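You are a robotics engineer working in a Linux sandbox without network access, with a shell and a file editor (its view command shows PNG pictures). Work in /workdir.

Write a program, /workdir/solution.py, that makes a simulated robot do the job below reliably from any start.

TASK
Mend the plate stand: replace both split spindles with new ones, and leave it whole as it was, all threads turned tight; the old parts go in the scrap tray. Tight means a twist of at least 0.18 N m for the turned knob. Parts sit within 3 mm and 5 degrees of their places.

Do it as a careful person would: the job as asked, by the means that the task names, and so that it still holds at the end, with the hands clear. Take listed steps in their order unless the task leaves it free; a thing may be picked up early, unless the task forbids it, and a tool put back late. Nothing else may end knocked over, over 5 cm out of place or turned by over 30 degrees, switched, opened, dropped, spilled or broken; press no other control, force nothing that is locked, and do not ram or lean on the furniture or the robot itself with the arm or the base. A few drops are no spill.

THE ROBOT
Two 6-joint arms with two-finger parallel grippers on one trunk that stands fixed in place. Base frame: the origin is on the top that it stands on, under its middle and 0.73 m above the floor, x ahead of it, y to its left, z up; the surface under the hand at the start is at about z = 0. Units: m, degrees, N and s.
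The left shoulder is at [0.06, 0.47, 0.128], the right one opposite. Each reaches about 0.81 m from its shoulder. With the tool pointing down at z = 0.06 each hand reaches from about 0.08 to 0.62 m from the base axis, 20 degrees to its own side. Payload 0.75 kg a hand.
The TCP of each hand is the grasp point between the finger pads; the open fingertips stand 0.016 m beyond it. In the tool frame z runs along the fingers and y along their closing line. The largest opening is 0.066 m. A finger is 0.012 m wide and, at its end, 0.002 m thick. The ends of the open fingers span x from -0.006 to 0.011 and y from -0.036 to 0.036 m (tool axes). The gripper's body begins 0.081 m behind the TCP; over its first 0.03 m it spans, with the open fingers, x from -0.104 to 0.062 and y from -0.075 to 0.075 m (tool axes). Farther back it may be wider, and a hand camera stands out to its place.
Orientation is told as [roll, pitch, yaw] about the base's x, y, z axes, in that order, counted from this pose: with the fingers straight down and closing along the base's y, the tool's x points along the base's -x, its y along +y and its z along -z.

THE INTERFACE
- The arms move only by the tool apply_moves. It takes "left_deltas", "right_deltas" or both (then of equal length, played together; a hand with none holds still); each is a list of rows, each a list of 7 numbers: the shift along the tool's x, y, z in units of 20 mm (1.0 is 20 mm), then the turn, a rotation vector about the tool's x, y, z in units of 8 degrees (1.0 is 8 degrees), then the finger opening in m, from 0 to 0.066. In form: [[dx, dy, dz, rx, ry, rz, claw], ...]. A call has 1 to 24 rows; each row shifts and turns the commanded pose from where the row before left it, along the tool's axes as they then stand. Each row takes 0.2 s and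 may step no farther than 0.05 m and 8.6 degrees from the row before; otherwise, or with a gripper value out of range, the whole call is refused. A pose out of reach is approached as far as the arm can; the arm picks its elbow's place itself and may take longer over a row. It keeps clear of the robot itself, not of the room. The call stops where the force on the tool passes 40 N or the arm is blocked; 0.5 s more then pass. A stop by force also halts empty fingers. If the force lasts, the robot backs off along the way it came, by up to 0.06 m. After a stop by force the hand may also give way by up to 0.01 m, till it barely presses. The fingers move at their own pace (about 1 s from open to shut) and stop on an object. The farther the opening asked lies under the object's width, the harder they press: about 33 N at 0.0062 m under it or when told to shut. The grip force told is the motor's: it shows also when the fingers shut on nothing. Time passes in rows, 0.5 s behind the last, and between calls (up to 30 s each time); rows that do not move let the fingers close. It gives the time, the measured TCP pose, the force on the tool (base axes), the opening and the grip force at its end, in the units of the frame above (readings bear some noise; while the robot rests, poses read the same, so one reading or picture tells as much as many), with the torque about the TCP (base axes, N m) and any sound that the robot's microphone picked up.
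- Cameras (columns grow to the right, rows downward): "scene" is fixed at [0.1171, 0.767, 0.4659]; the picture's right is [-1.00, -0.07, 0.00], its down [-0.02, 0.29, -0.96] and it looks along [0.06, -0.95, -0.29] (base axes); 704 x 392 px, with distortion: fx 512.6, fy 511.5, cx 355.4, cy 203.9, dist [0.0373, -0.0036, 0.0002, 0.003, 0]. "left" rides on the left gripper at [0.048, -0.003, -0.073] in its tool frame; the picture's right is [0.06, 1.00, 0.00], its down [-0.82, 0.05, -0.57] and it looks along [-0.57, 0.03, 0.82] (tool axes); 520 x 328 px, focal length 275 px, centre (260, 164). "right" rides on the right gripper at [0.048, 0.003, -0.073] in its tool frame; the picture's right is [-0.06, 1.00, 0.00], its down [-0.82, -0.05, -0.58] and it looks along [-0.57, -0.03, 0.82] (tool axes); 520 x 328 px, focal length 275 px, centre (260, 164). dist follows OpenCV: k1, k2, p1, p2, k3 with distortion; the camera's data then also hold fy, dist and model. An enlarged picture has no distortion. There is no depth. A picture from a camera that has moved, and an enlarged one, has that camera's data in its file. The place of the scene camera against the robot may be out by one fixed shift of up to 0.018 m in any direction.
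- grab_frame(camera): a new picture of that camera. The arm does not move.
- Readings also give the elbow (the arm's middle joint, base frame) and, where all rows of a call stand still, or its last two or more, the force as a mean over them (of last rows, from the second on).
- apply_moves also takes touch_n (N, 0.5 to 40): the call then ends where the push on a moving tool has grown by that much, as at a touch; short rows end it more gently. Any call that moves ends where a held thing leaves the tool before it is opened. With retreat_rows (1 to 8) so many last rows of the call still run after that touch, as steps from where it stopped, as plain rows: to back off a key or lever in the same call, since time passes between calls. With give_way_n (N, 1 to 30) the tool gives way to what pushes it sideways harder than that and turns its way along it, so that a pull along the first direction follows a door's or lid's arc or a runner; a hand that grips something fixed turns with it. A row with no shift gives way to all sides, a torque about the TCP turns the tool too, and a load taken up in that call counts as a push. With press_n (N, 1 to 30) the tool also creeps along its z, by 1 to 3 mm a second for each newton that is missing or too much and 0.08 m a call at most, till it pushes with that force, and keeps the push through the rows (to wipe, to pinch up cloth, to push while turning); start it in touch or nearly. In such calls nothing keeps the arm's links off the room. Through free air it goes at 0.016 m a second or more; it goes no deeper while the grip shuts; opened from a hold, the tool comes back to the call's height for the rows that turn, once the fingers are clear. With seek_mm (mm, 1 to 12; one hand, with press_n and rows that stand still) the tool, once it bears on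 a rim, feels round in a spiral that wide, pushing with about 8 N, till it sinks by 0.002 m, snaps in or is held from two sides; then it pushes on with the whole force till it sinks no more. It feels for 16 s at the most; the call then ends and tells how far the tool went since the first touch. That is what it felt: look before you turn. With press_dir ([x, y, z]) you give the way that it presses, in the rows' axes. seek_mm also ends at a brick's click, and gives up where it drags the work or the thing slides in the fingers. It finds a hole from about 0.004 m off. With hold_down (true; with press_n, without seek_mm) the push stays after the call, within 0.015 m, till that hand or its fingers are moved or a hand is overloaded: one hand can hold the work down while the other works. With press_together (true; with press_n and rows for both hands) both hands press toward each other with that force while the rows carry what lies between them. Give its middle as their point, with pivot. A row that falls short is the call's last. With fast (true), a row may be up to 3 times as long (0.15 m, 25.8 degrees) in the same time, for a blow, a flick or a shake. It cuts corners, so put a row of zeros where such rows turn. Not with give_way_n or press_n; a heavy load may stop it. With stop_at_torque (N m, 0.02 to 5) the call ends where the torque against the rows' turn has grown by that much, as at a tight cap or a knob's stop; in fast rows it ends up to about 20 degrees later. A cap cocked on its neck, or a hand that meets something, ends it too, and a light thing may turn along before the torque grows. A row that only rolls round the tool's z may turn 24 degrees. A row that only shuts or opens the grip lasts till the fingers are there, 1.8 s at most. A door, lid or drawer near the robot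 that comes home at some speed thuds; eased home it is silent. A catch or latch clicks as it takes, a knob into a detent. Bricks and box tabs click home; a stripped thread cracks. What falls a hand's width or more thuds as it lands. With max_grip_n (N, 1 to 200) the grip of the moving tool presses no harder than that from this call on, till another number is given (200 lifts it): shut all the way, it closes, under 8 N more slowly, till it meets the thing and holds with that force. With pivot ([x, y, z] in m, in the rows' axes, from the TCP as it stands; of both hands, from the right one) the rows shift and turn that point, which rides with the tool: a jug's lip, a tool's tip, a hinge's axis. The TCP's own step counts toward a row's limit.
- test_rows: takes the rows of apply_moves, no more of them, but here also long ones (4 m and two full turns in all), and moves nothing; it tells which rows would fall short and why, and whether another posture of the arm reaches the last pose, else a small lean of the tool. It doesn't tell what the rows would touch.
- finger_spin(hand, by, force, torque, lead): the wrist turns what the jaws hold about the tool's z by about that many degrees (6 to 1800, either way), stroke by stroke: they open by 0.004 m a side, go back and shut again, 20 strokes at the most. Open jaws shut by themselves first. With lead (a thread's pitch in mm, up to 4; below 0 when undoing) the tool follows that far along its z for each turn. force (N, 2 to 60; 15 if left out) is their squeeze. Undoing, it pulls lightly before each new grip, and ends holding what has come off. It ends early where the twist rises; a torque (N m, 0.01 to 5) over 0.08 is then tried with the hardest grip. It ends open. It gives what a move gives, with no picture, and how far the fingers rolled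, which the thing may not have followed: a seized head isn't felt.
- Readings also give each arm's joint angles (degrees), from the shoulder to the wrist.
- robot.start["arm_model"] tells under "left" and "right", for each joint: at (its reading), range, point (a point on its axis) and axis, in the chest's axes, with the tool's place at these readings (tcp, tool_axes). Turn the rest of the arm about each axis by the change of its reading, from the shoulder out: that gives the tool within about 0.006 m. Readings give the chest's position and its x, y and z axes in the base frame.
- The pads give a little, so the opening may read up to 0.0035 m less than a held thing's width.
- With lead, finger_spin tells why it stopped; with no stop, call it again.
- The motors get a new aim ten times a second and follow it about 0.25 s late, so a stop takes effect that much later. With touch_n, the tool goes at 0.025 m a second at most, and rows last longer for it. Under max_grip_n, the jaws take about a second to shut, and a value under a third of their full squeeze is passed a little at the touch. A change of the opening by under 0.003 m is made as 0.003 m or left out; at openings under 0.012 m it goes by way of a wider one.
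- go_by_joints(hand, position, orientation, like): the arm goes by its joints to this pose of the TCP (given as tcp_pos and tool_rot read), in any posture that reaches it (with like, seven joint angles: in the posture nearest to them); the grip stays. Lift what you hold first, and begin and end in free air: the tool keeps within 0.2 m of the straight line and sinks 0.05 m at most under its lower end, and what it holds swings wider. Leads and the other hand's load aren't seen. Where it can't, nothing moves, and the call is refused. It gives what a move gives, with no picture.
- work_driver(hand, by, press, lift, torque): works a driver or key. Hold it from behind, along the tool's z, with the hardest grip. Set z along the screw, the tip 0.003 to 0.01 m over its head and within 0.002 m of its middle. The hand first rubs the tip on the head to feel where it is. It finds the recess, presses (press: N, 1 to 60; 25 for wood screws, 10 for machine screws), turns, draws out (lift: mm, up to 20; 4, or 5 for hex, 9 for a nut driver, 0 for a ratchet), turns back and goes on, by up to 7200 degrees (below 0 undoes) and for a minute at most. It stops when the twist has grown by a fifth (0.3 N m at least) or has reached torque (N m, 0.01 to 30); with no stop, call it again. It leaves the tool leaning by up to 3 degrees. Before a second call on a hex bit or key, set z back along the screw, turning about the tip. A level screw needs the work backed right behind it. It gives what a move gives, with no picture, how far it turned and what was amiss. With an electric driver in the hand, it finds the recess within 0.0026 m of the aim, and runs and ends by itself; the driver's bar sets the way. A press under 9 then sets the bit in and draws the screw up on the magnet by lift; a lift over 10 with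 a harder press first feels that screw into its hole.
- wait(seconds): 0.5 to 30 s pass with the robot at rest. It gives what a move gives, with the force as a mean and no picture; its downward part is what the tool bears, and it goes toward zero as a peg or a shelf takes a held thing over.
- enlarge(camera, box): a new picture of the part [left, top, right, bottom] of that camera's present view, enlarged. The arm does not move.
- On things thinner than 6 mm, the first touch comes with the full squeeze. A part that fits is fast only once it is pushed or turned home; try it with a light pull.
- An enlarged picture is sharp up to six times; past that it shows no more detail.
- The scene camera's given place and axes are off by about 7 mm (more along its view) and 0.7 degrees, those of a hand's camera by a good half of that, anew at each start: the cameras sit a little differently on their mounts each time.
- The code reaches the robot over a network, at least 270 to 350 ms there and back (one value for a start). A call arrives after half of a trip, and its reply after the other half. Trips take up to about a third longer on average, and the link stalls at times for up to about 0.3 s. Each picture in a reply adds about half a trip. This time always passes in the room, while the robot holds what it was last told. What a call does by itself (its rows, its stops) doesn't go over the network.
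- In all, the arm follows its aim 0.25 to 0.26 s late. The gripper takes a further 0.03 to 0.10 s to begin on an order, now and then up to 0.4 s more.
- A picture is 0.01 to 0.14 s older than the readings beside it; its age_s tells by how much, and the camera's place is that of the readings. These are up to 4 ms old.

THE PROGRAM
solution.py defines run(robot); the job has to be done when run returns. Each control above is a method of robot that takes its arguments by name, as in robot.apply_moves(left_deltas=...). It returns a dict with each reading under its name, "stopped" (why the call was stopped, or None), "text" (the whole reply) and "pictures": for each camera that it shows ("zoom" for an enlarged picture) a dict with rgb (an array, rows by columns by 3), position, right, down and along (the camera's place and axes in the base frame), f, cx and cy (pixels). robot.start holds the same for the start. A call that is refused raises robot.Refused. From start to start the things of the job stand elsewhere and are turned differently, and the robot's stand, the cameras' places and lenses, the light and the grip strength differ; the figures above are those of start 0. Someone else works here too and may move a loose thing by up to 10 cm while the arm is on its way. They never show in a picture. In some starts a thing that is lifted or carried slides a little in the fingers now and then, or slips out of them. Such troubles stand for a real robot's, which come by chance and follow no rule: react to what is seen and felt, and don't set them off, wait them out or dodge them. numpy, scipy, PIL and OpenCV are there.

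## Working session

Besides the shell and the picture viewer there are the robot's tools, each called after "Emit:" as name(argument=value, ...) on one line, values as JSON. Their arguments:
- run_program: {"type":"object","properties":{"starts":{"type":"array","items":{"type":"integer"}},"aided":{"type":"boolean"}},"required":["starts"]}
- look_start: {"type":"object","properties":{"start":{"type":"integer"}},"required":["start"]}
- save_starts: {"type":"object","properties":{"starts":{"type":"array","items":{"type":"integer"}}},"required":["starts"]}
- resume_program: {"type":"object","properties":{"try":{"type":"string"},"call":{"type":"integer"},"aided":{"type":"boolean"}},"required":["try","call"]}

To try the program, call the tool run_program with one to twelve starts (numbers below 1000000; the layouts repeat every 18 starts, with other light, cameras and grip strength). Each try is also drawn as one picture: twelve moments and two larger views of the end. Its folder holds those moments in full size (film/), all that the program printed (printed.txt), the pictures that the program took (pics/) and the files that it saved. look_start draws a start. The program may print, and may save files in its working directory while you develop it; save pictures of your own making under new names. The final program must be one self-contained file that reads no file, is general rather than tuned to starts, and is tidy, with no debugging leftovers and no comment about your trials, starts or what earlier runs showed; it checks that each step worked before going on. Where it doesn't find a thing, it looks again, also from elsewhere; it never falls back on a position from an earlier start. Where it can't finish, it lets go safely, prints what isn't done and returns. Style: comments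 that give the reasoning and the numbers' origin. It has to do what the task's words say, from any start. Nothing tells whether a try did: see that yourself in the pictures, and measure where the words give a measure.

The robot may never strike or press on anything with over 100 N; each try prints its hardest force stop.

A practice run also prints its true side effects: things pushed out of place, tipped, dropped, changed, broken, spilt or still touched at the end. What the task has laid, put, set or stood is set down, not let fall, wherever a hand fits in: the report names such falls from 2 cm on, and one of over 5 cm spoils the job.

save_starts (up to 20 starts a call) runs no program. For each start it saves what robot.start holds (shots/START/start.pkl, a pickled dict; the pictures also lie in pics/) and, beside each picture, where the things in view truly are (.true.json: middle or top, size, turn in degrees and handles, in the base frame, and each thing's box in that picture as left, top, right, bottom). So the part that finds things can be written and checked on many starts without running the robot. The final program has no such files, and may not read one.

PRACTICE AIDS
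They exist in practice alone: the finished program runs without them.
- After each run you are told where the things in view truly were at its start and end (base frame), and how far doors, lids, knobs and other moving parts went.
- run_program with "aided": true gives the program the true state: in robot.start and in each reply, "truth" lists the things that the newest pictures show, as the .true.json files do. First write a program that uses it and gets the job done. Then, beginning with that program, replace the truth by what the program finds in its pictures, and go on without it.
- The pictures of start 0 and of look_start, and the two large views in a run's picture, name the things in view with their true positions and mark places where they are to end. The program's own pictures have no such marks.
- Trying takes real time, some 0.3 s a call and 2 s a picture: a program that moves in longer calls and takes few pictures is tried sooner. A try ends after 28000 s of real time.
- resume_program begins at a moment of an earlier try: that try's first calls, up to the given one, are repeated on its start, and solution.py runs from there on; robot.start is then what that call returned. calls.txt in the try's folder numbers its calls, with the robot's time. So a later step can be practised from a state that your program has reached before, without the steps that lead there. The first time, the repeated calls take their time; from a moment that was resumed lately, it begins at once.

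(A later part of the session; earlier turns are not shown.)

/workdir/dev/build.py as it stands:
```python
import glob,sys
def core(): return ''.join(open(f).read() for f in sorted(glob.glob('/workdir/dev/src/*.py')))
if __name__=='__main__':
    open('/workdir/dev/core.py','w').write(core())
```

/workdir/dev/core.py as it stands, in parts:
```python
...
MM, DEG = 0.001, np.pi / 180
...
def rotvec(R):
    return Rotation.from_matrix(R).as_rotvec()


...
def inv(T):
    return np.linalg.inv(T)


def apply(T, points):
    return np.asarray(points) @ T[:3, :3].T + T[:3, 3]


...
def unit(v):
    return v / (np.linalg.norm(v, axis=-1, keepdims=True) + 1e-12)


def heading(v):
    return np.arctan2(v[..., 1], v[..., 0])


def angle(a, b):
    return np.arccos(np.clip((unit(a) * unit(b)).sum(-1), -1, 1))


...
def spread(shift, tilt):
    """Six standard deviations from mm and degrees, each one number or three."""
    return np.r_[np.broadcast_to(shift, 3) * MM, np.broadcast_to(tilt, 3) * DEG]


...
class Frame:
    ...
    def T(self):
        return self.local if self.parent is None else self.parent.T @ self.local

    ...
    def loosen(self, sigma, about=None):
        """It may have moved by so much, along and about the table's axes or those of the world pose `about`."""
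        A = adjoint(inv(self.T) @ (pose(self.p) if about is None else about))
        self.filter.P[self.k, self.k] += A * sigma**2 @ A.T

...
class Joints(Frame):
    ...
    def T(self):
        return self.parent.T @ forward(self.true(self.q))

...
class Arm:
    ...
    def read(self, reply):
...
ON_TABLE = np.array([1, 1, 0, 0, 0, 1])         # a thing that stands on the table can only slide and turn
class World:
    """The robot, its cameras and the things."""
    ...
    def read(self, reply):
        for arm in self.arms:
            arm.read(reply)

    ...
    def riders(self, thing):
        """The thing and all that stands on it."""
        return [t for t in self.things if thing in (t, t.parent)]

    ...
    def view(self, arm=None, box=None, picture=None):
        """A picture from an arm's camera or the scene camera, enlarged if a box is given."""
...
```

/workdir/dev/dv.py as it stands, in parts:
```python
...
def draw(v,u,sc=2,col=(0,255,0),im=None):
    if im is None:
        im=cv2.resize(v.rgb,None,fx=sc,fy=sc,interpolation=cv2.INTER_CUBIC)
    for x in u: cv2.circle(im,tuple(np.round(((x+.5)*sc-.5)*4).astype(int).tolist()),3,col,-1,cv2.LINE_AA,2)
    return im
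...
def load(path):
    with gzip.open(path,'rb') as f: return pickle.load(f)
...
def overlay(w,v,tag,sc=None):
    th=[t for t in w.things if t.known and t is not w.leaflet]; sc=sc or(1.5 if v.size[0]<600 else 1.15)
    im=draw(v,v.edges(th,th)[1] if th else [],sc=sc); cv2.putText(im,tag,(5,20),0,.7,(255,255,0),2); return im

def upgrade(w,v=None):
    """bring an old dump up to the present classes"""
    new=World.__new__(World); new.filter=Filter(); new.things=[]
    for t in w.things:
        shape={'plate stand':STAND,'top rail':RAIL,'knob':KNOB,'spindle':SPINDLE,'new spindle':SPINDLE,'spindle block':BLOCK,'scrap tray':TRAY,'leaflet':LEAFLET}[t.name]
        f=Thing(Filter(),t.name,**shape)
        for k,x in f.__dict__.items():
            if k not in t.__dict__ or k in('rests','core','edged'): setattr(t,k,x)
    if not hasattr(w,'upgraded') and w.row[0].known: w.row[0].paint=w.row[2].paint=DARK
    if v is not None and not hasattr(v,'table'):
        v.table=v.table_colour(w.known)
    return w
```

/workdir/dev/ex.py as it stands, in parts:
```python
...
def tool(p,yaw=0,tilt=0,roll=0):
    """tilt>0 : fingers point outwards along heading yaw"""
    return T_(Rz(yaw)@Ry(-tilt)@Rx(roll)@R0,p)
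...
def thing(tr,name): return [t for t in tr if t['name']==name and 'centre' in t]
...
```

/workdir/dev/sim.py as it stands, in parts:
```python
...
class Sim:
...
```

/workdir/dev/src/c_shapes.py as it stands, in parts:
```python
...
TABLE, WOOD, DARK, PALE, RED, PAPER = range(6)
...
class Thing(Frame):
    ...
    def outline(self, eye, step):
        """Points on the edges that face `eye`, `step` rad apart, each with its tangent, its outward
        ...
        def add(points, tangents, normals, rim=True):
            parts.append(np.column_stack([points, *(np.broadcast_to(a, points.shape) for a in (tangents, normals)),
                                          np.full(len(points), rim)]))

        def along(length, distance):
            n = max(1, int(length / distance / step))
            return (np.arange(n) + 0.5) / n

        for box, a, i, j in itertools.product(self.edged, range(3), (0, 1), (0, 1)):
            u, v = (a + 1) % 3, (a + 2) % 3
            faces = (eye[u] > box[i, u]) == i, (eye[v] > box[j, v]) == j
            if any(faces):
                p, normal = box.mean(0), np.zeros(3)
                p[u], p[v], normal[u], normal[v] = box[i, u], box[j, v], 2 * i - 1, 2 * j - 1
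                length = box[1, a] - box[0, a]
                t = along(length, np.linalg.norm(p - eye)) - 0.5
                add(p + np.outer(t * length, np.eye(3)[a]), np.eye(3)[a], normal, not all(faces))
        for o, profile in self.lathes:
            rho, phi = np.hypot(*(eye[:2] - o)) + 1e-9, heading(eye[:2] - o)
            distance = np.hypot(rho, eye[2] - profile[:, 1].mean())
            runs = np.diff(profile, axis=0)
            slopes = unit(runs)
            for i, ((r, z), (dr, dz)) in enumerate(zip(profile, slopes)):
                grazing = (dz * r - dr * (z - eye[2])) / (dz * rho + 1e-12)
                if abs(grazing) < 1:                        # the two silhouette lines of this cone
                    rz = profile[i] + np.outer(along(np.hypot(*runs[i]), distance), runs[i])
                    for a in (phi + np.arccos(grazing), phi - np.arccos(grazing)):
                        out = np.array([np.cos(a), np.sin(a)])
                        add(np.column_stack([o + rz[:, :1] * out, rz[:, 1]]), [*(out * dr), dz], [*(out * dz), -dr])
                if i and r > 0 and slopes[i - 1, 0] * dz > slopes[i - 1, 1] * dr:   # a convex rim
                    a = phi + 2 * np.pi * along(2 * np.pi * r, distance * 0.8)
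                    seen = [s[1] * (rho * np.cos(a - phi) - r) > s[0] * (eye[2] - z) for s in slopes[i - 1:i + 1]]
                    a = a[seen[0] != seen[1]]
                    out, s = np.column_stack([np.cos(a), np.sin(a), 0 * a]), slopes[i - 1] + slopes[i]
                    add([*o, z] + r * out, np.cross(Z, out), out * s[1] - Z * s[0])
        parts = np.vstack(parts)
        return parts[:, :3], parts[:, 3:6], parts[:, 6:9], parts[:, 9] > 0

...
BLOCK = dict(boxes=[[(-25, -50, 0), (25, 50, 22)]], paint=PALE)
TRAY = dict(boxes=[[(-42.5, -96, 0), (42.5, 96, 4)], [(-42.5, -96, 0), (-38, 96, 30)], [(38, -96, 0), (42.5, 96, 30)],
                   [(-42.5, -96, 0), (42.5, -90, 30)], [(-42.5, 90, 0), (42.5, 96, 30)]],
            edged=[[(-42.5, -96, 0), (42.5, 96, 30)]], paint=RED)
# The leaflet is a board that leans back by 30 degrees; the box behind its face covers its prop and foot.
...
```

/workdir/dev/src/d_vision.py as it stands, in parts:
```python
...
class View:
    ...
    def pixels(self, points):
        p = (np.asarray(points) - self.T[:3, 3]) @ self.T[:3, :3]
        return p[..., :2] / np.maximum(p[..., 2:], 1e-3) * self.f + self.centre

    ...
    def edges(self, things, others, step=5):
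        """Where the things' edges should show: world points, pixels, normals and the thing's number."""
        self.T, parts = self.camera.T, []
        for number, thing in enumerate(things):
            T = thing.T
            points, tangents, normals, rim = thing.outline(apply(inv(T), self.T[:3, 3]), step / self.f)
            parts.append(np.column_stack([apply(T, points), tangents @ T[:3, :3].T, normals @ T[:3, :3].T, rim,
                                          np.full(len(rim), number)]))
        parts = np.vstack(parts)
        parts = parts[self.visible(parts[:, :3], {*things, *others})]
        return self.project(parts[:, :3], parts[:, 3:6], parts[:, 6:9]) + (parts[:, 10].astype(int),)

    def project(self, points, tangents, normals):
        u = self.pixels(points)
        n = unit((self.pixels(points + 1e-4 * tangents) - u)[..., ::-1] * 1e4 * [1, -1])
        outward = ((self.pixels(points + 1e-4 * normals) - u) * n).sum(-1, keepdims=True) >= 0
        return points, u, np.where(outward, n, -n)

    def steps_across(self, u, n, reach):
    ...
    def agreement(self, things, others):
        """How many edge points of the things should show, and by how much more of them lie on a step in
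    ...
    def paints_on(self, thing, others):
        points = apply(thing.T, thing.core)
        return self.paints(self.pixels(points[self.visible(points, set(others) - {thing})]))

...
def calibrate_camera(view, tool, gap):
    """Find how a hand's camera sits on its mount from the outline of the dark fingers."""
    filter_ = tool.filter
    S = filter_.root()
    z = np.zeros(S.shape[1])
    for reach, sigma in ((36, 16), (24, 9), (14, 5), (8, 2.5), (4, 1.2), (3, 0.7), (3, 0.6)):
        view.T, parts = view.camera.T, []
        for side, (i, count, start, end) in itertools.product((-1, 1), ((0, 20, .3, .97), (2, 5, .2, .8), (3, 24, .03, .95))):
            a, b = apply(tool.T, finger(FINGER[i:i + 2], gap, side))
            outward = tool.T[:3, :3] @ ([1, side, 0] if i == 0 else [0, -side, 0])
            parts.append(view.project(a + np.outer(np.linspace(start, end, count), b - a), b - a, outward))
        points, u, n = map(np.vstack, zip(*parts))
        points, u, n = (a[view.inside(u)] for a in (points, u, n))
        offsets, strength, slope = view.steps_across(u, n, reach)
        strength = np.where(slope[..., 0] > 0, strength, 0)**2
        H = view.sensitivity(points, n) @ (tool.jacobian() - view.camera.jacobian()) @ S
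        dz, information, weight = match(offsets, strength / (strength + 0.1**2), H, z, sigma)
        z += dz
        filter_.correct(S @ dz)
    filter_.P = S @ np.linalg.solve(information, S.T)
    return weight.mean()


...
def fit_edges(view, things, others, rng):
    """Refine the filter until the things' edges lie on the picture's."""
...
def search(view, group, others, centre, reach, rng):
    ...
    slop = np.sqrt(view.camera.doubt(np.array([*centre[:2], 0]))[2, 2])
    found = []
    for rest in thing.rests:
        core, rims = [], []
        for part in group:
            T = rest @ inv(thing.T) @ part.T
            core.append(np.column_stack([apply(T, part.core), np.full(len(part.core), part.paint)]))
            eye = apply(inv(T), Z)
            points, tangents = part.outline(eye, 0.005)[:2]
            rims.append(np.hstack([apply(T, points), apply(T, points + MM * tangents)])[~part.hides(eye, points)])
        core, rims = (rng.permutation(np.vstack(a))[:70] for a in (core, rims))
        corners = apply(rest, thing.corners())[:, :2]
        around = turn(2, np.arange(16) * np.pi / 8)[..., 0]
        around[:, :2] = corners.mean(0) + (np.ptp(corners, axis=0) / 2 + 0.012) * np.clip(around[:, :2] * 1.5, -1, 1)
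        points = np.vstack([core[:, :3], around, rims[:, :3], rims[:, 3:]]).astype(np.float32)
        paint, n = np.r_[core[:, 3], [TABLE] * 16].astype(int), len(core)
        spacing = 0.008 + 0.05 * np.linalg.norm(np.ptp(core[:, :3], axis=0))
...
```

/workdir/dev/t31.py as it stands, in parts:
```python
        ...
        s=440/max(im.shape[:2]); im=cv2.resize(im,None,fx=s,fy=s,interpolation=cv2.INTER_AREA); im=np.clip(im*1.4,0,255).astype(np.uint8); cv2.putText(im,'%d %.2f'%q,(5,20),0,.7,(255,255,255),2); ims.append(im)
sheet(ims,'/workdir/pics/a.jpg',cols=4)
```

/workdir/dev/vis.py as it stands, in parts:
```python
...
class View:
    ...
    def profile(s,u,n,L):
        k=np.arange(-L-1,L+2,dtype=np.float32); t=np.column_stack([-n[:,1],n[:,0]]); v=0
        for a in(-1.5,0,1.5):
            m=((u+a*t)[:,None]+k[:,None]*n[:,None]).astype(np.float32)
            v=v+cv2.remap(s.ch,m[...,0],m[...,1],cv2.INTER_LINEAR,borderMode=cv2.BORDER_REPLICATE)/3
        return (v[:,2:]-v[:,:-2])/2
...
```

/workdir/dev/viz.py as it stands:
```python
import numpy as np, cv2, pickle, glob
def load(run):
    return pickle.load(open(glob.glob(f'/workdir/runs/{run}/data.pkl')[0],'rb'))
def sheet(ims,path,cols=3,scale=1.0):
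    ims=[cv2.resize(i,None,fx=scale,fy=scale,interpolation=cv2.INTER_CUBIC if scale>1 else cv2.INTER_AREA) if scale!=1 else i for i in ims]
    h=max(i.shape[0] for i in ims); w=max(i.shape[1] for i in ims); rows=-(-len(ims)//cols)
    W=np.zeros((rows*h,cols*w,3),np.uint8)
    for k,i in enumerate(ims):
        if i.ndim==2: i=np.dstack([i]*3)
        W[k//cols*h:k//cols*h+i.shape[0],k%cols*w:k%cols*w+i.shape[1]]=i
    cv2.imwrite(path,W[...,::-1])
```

```bash
cd /workdir/dev; export OPENBLAS_NUM_THREADS=1; python3 - <<'E'
p='src/c_shapes.py'; s=open(p).read()
s=s.replace('''TRAY = dict(boxes=[[(-42.5, -96, 0), (42.5, 96, 4)], [(-42.5, -96, 0), (-38, 96, 30)], [(38, -96, 0), (42.5, 96, 30)],
                   [(-42.5, -96, 0), (42.5, -90, 30)], [(-42.5, 90, 0), (42.5, 96, 30)]],
            edged=[[(-42.5, -96, 0), (42.5, 96, 30)]], paint=RED)''','''TRAY = dict(boxes=[[(-40.5, -94, 0), (40.5, 94, 4)], [(-40.5, -94, 0), (-37, 94, 32)], [(37, -94, 0), (40.5, 94, 32)],
                   [(-40.5, -94, 0), (40.5, -90, 32)], [(-40.5, 90, 0), (40.5, 94, 32)]],
            edged=[[(-40.5, -94, 0), (40.5, 94, 32)]], paint=RED)''')
open(p,'w').write(s)
p='dv.py'; s=open(p).read()
s=s.replace("k in('rests','core','edged')","k in('rests','core','edged','boxes','hulls','lo','hi')")
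open(p,'w').write(s)
E
python3 build.py; cat > t33.py <<'E'
from sim import *
import sys
rng=np.random.default_rng(0)
for d in sorted(glob.glob('/workdir/runs/040*'))[int(sys.argv[1])::2]:
    for f in sorted(glob.glob(d+'/v*.gz'))[::4]:
        w,n,m=load(f); v=m['view']; upgrade(w,v); th=[x for x in w.known if x is not w.leaflet]
        fit_edges(v,th,th,rng); w.leaflet.loosen(spread(2,1)*ON_TABLE); fit_edges(v,[w.leaflet],th,rng)
        for t in w.known:
            if not isinstance(t.parent,Thing):
                g=[x for x in w.riders(t) if x.known]; k,q=v.agreement(g,th)
                pp=np.concatenate([v.paints_on(x,th)[:,x.paint] for x in g]) if v.table is not None else []
                if k: print(json.dumps([d[-3:],n,t.name+('*' if t.parent else ''),k,round(float(q),2),round(float(np.mean(pp)),2) if len(pp) else -1]))
E
(python3 t33.py 0 > /tmp/a0.txt 2>&1 & python3 t33.py 1 > /tmp/a1.txt 2>&1; wait); cat > t34.py <<'E'
import json,numpy as np
np.set_printoptions(precision=2,suppress=True,linewidth=200)
R=[json.loads(l) for f in('/tmp/a0.txt','/tmp/a1.txt') for l in open(f) if l[0]=='[']
for a in sorted({r[2] for r in R}):
    for lo,hi in((8,25),(25,60),(60,9999)):
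        q=np.array([r[4:] for r in R if r[2]==a and lo<=r[3]<hi])
        if len(q)>3: print(f'{a:15s}',lo,len(q),np.quantile(q[:,0],[0,.02,.1,.5]),np.quantile(q[q[:,1]>=0,1],[0,.02,.1,.5]) if (q[:,1]>=0).any() else '')
E
python3 t34.py
```

```text
knob            8 43 [-0.02  0.32  0.49  0.62] [0.01 0.01 0.3  0.95]
knob            25 21 [0.58 0.58 0.59 0.69] [0.69 0.77 0.94 0.98]
knob            60 8 [0.65 0.66 0.71 0.76] [0.48 0.54 0.77 0.98]
knob*           8 5 [0.53 0.53 0.53 0.69] [0. 0. 0. 0.]
knob*           25 16 [0.55 0.57 0.62 0.68] [0.   0.11 0.48 0.91]
knob*           60 14 [0.54 0.55 0.57 0.66] [0.89 0.89 0.91 0.95]
leaflet         8 59 [0.35 0.4  0.64 0.85] [0.   0.   0.51 0.81]
leaflet         25 31 [0.43 0.44 0.54 0.81] [0.   0.01 0.04 0.66]
leaflet         60 22 [0.33 0.35 0.38 0.73] [0.49 0.56 0.68 0.78]
new spindle*    25 31 [0.3  0.35 0.46 0.67] [0.22 0.24 0.34 0.84]
new spindle*    60 23 [0.02 0.05 0.11 0.42] [0.52 0.55 0.73 0.97]
plate stand     8 5 [0.17 0.17 0.17 0.36] [0.85 0.85 0.86 0.91]
plate stand     25 8 [0.2  0.24 0.38 0.51] [0.48 0.52 0.7  0.87]
plate stand     60 282 [0.38 0.4  0.48 0.57] [0.19 0.42 0.66 0.93]
scrap tray      8 34 [-0.24 -0.19 -0.02  0.46] [0.   0.07 0.22 0.89]
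scrap tray      25 55 [0.18 0.23 0.29 0.55] [0.32 0.43 0.52 0.93]
scrap tray      60 54 [0.19 0.2  0.32 0.58] [0.31 0.31 0.43 0.89]
spindle block   8 26 [0.34 0.34 0.38 0.64] [0.   0.07 0.23 0.85]
spindle block   25 48 [0.19 0.42 0.52 0.62] [0.   0.06 0.38 0.79]
spindle block   60 60 [0.39 0.45 0.55 0.64] [0.22 0.42 0.63 0.9 ]
spindle*        25 8 [0.4  0.4  0.41 0.43] [0. 0. 0. 0.]
top rail        8 8 [0.39 0.4  0.44 0.56] [0.77 0.79 0.85 0.98]
top rail        25 9 [0.38 0.39 0.44 0.58] [0.2  0.21 0.24 0.68]
top rail        60 11 [0.25 0.36 0.8  0.85] [0.38 0.41 0.53 0.92]
top rail*       60 37 [0.61 0.65 0.74 0.81] [0.62 0.68 0.83 0.89]
```

```bash
cd /workdir/dev; export OPENBLAS_NUM_THREADS=1; cat > t35.py <<'E'
from sim import *
R=[json.loads(l) for f in('/tmp/a0.txt','/tmp/a1.txt') for l in open(f) if l[0]=='[']
R=sorted([r for r in R if r[2]=='new spindle*' and r[3]>=40],key=lambda r:r[4]); R=R[:6]+R[8:20:2]; ims=[]; rng=np.random.default_rng(0)
for r in R:
    w,n,m=load(f'/workdir/runs/040_start{r[0]}/v{r[1]:04d}.gz'); v=m['view']; upgrade(w,v); th=[x for x in w.known if x is not w.leaflet]
    fit_edges(v,th,th,rng); t=[a.held for a in w.arms if a.held][0]; u=v.edges([t],th)[1]
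    im=draw(v,u,4); c=(u.min(0)+u.max(0))/2; h=max(np.ptp(u,axis=0))/2+15; lo=np.maximum(0,(c-h)*4).astype(int); hi=((c+h)*4).astype(int); im=im[lo[1]:hi[1],lo[0]:hi[0]]
    s=440/max(im.shape[:2]); im=cv2.resize(im,None,fx=s,fy=s,interpolation=cv2.INTER_AREA); cv2.putText(im,f'{r[0]} {r[1]} {r[3]} {r[4]} {w.arms[m["arm"]].held is t}',(5,20),0,.7,(255,255,255),2); ims.append(im)
sheet(ims,'/workdir/pics/a.jpg',cols=4)
E
python3 t35.py
```

```text
(no output)
```

View /workdir/pics/a.jpg

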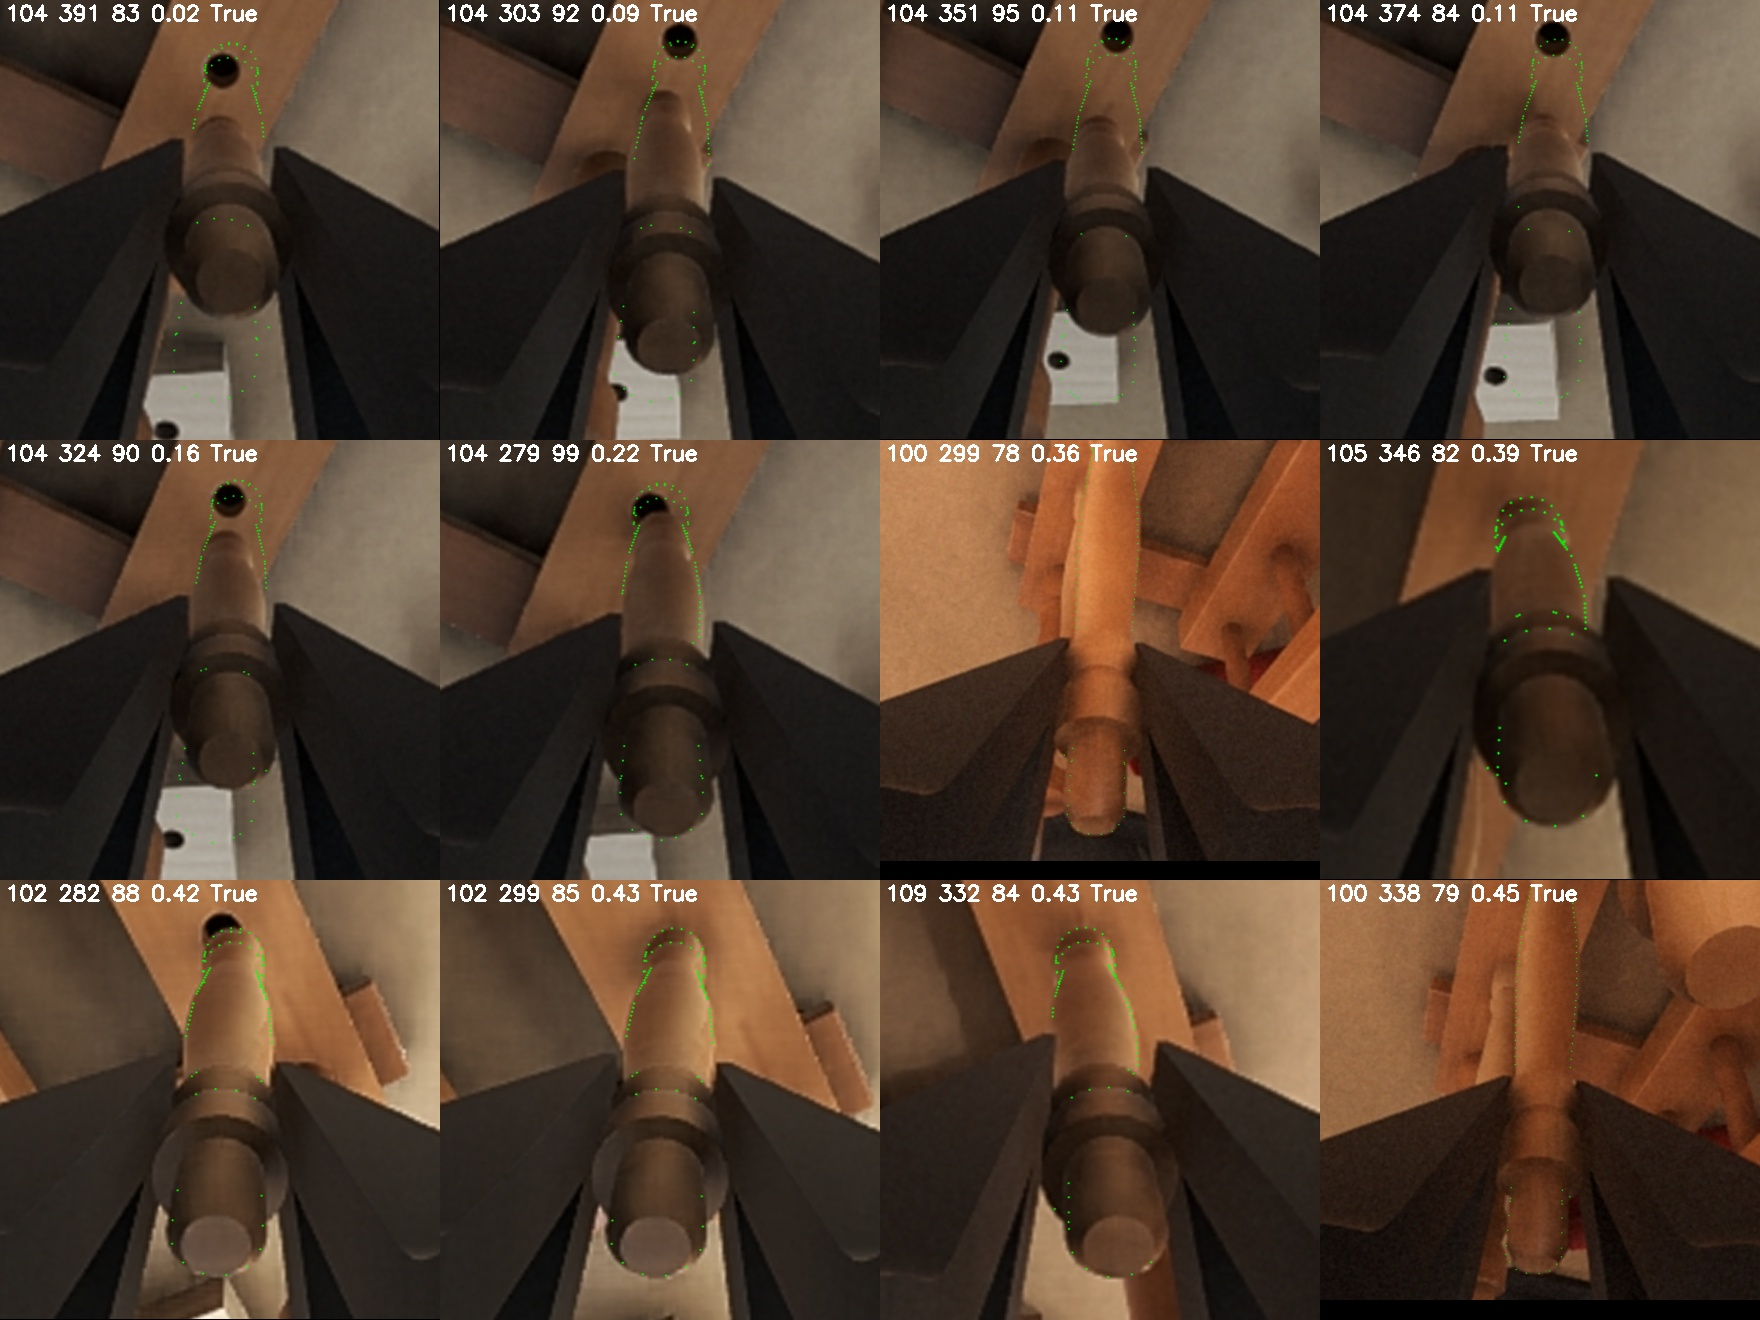

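```bash
cd /workdir/dev; export OPENBLAS_NUM_THREADS=1; python3 - <<'E'
p='src/c_shapes.py'; s=open(p).read()
s=s.replace('''        def along(length, distance):
            n = max(1, int(length / distance / step))
            return (np.arange(n) + 0.5) / n
''','''        def along(sweep):
            n = int(sweep / step + 0.7)
            return (np.arange(n)[:, None] + 0.5) / n

        def segment(a, b, normal, rim=True):
            add(a + along(angle(a - eye, b - eye)) * (b - a), unit(b - a), normal, rim)
''')
s=s.replace('''                p, normal = box.mean(0), np.zeros(3)
                p[u], p[v], normal[u], normal[v] = box[i, u], box[j, v], 2 * i - 1, 2 * j - 1
                length = box[1, a] - box[0, a]
                t = along(length, np.linalg.norm(p - eye)) - 0.5
                add(p + np.outer(t * length, np.eye(3)[a]), np.eye(3)[a], normal, not all(faces))
''','''                ends, normal = box.copy(), np.zeros(3)
                ends[:, u], ends[:, v], normal[u], normal[v] = box[i, u], box[j, v], 2 * i - 1, 2 * j - 1
                segment(*ends, normal, not all(faces))
''')
s=s.replace('''            distance = np.hypot(rho, eye[2] - profile[:, 1].mean())
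            runs = np.diff(profile, axis=0)
            slopes = unit(runs)
''','''            slopes = unit(np.diff(profile, axis=0))
''')
s=s.replace('''                    rz = profile[i] + np.outer(along(np.hypot(*runs[i]), distance), runs[i])
                    for a in (phi + np.arccos(grazing), phi - np.arccos(grazing)):
                        out = np.array([np.cos(a), np.sin(a)])
                        add(np.column_stack([o + rz[:, :1] * out, rz[:, 1]]), [*(out * dr), dz], [*(out * dz), -dr])
''','''                    for a in (phi + np.arccos(grazing), phi - np.arccos(grazing)):
                        out = np.array([np.cos(a), np.sin(a), 0])
                        segment(*([*o, 0] + profile[i:i + 2] @ [out, Z]), out * dz - Z * dr)
''')
s=s.replace('''                    a = phi + 2 * np.pi * along(2 * np.pi * r, distance * 0.8)
''','''                    a = phi + 2 * np.pi * along(2.5 * np.pi * r / np.hypot(rho, eye[2] - z))[:, 0]
''')
open(p,'w').write(s)
E
sed -n '/def outline/,/def hides/p' src/c_shapes.py; grep -n "rim" src/d_vision.py
```

```text
    def outline(self, eye, step):
        """Points on the edges that face `eye`, `step` rad apart, each with its tangent, its outward
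        normal and whether it borders on the background. All in the thing's own frame."""
        parts = []

        def add(points, tangents, normals, rim=True):
            parts.append(np.column_stack([points, *(np.broadcast_to(a, points.shape) for a in (tangents, normals)),
                                          np.full(len(points), rim)]))

        def along(sweep):
            n = int(sweep / step + 0.7)
            return (np.arange(n)[:, None] + 0.5) / n

        def segment(a, b, normal, rim=True):
            add(a + along(angle(a - eye, b - eye)) * (b - a), unit(b - a), normal, rim)

        for box, a, i, j in itertools.product(self.edged, range(3), (0, 1), (0, 1)):
            u, v = (a + 1) % 3, (a + 2) % 3
            faces = (eye[u] > box[i, u]) == i, (eye[v] > box[j, v]) == j
            if any(faces):
                ends, normal = box.copy(), np.zeros(3)
                ends[:, u], ends[:, v], normal[u], normal[v] = box[i, u], box[j, v], 2 * i - 1, 2 * j - 1
                segment(*ends, normal, not all(faces))
        for o, profile in self.lathes:
            rho, phi = np.hypot(*(eye[:2] - o)) + 1e-9, heading(eye[:2] - o)
            slopes = unit(np.diff(profile, axis=0))
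            for i, ((r, z), (dr, dz)) in enumerate(zip(profile, slopes)):
                grazing = (dz * r - dr * (z - eye[2])) / (dz * rho + 1e-12)
                if abs(grazing) < 1:                        # the two silhouette lines of this cone
                    for a in (phi + np.arccos(grazing), phi - np.arccos(grazing)):
                        out = np.array([np.cos(a), np.sin(a), 0])
                        segment(*([*o, 0] + profile[i:i + 2] @ [out, Z]), out * dz - Z * dr)
                if i and r > 0 and slopes[i - 1, 0] * dz > slopes[i - 1, 1] * dr:   # a convex rim
                    a = phi + 2 * np.pi * along(2.5 * np.pi * r / np.hypot(rho, eye[2] - z))[:, 0]
                    seen = [s[1] * (rho * np.cos(a - phi) - r) > s[0] * (eye[2] - z) for s in slopes[i - 1:i + 1]]
                    a = a[seen[0] != seen[1]]
                    out, s = np.column_stack([np.cos(a), np.sin(a), 0 * a]), slopes[i - 1] + slopes[i]
                    add([*o, z] + r * out, np.cross(Z, out), out * s[1] - Z * s[0])
        parts = np.vstack(parts)
        return parts[:, :3], parts[:, 3:6], parts[:, 6:9], parts[:, 9] > 0

    def hides(self, eye, points, grow=-0.3 * MM):
74:            points, tangents, normals, rim = thing.outline(apply(inv(T), self.T[:3, 3]), step / self.f)
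75:            parts.append(np.column_stack([apply(T, points), tangents @ T[:3, :3].T, normals @ T[:3, :3].T, rim,
76:                                          np.full(len(rim), number)]))
268:        core, rims = [], []
274:            rims.append(np.hstack([apply(T, points), apply(T, points + MM * tangents)])[~part.hides(eye, points)])
275:        core, rims = (rng.permutation(np.vstack(a))[:70] for a in (core, rims))
279:        points = np.vstack([core[:, :3], around, rims[:, :3], rims[:, 3:]]).astype(np.float32)
294:            edges = view.support(on[fair], (beyond - on)[fair, :, ::-1] * [1, -1]) / len(rims)
```

```bash
cd /workdir/dev; export OPENBLAS_NUM_THREADS=1; python3 - <<'E'
p='src/c_shapes.py'; s=open(p).read()
a=s.index('    def outline'); b=s.index('    def hides')
s=s[:a]+'''    def outline(self, eye, step):
        """Points on the edges that face `eye`, `step` rad apart, and their tangents, in the thing's frame."""
        ends = []
        for box, a, i, j in itertools.product(self.edged, range(3), (0, 1), (0, 1)):
            u, v = (a + 1) % 3, (a + 2) % 3
            if (eye[u] > box[i, u]) == i or (eye[v] > box[j, v]) == j:
                ends.append(box.copy()[None])
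                ends[-1][..., u], ends[-1][..., v] = box[i, u], box[j, v]
        for o, profile in self.lathes:
            def on(k, a):
                r, z = profile[k, 0], profile[k, 1]
                return np.stack(np.broadcast_arrays(o[0] + r * np.cos(a + phi), o[1] + r * np.sin(a + phi), z), -1)

            rho, phi = np.hypot(*(eye[:2] - o)) + 1e-9, heading(eye[:2] - o)
            (r, z), (dr, dz) = profile[:-1].T, np.diff(profile, axis=0).T
            limit = dz * r + dr * (eye[2] - z)              # a cone shows where dz rho cos(a) passes this
            k = np.flatnonzero(abs(limit) < dz * rho)[:, None]
            ends += [on(k + [0, 1], side * np.arccos(limit[k] / dz[k] / rho)) for side in (-1, 1)]
            shows = np.outer(dz * rho, np.cos((np.arange(48) + 0.5) * np.pi / 24)) > limit[:, None]
            k, a = np.nonzero((shows[1:] != shows[:-1]) & (dr[:-1] * dz[1:] > dz[:-1] * dr[1:])[:, None])
            ends.append(on(k[:, None] + 1, (a[:, None] + [0, 1]) * np.pi / 24))         # the convex rims
        a, b = np.concatenate(ends).swapaxes(0, 1)
        sweep = np.r_[0, np.cumsum(angle(a - eye, b - eye))]
        t, k = np.modf(np.interp(np.arange(step / 2, sweep[-1], step), sweep, np.arange(len(sweep))))
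        k = k.astype(int)
        return a[k] + t[:, None] * (b - a)[k], unit(b - a)[k]

'''+s[b:]
open(p,'w').write(s)
p='src/d_vision.py'; s=open(p).read()
s=s.replace('''            points, tangents, normals, rim = thing.outline(apply(inv(T), self.T[:3, 3]), step / self.f)
            parts.append(np.column_stack([apply(T, points), tangents @ T[:3, :3].T, normals @ T[:3, :3].T, rim,
                                          np.full(len(rim), number)]))
''','''            points, tangents = thing.outline(apply(inv(T), self.T[:3, 3]), step / self.f)
            parts.append(np.column_stack([apply(T, points), tangents @ T[:3, :3].T, np.full(len(points), number)]))
''')
s=s.replace('''        return self.project(parts[:, :3], parts[:, 3:6], parts[:, 6:9]) + (parts[:, 10].astype(int),)

    def project(self, points, tangents, normals):
        u = self.pixels(points)
        n = unit((self.pixels(points + 1e-4 * tangents) - u)[..., ::-1] * 1e4 * [1, -1])
        outward = ((self.pixels(points + 1e-4 * normals) - u) * n).sum(-1, keepdims=True) >= 0
        return points, u, np.where(outward, n, -n)
''','''        return self.project(parts[:, :3], parts[:, 3:6]) + (parts[:, 6].astype(int),)

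    def project(self, points, tangents):
        u = self.pixels(points)
        return points, u, unit((self.pixels(points + 1e-4 * tangents) - u)[..., ::-1] * 1e4 * [1, -1])
''')
s=s.replace('''            outward = tool.T[:3, :3] @ ([1, side, 0] if i == 0 else [0, -side, 0])
            parts.append(view.project(a + np.outer(np.linspace(start, end, count), b - a), b - a, outward))
''','''            parts.append(view.project(a + np.outer(np.linspace(start, end, count), b - a), side * (a - b)))
''')
s=s.replace("part.outline(eye, 0.005)[:2]","part.outline(eye, 0.005)")
open(p,'w').write(s)
E
cat > t36.py <<'E'
from sim import *
import time
for s in(0,1,2):
    st=pickle.load(open(f'/workdir/shots/{s}/start.pkl','rb')); r=Sim(st); w=World(r)
    for a in w.arms:
        v=w.view(a,picture=st['pictures'][a.name]); print(round(calibrate_camera(v,a.tool,a.gap),3),a.camera.local[:3,3]*1000,rotvec(a.camera.local[:3,:3])/DEG)
w,n,m=load(sorted(glob.glob('/workdir/runs/040_start102/v*.gz'))[70]); v=m['view']; upgrade(w,v); th=w.known; t=time.time(); fit_edges(v,th,th,w.rng); print(time.time()-t); cv2.imwrite('/workdir/pics/a.jpg',overlay(w,v,'',3)[...,::-1])
E
python3 t36.py; python3 build.py; python3 t36.py
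```

```text
0.828 [ 51.42  -2.35 -74.05] [-28.15 -26.29  83.82]
0.845 [ 45.7    3.48 -73.33] [-26.73 -28.59  90.19]
0.835 [ 52.88  -4.52 -73.76] [-28.11 -26.27  83.5 ]
0.847 [ 49.13   0.18 -69.29] [-26.94 -28.8   90.19]
0.837 [ 46.31  -5.43 -73.77] [-28.05 -26.4   83.85]
0.803 [ 46.14   6.04 -69.23] [-27.12 -28.72  90.35]
0.4139258861541748
0.828 [ 51.42  -2.35 -74.05] [-28.15 -26.29  83.82]
0.845 [ 45.7    3.48 -73.33] [-26.73 -28.59  90.19]
0.835 [ 52.88  -4.52 -73.76] [-28.11 -26.27  83.5 ]
0.847 [ 49.13   0.18 -69.29] [-26.94 -28.8   90.19]
0.837 [ 46.31  -5.43 -73.77] [-28.05 -26.4   83.85]
0.803 [ 46.14   6.04 -69.23] [-27.12 -28.72  90.35]
0.2129807472229004
```

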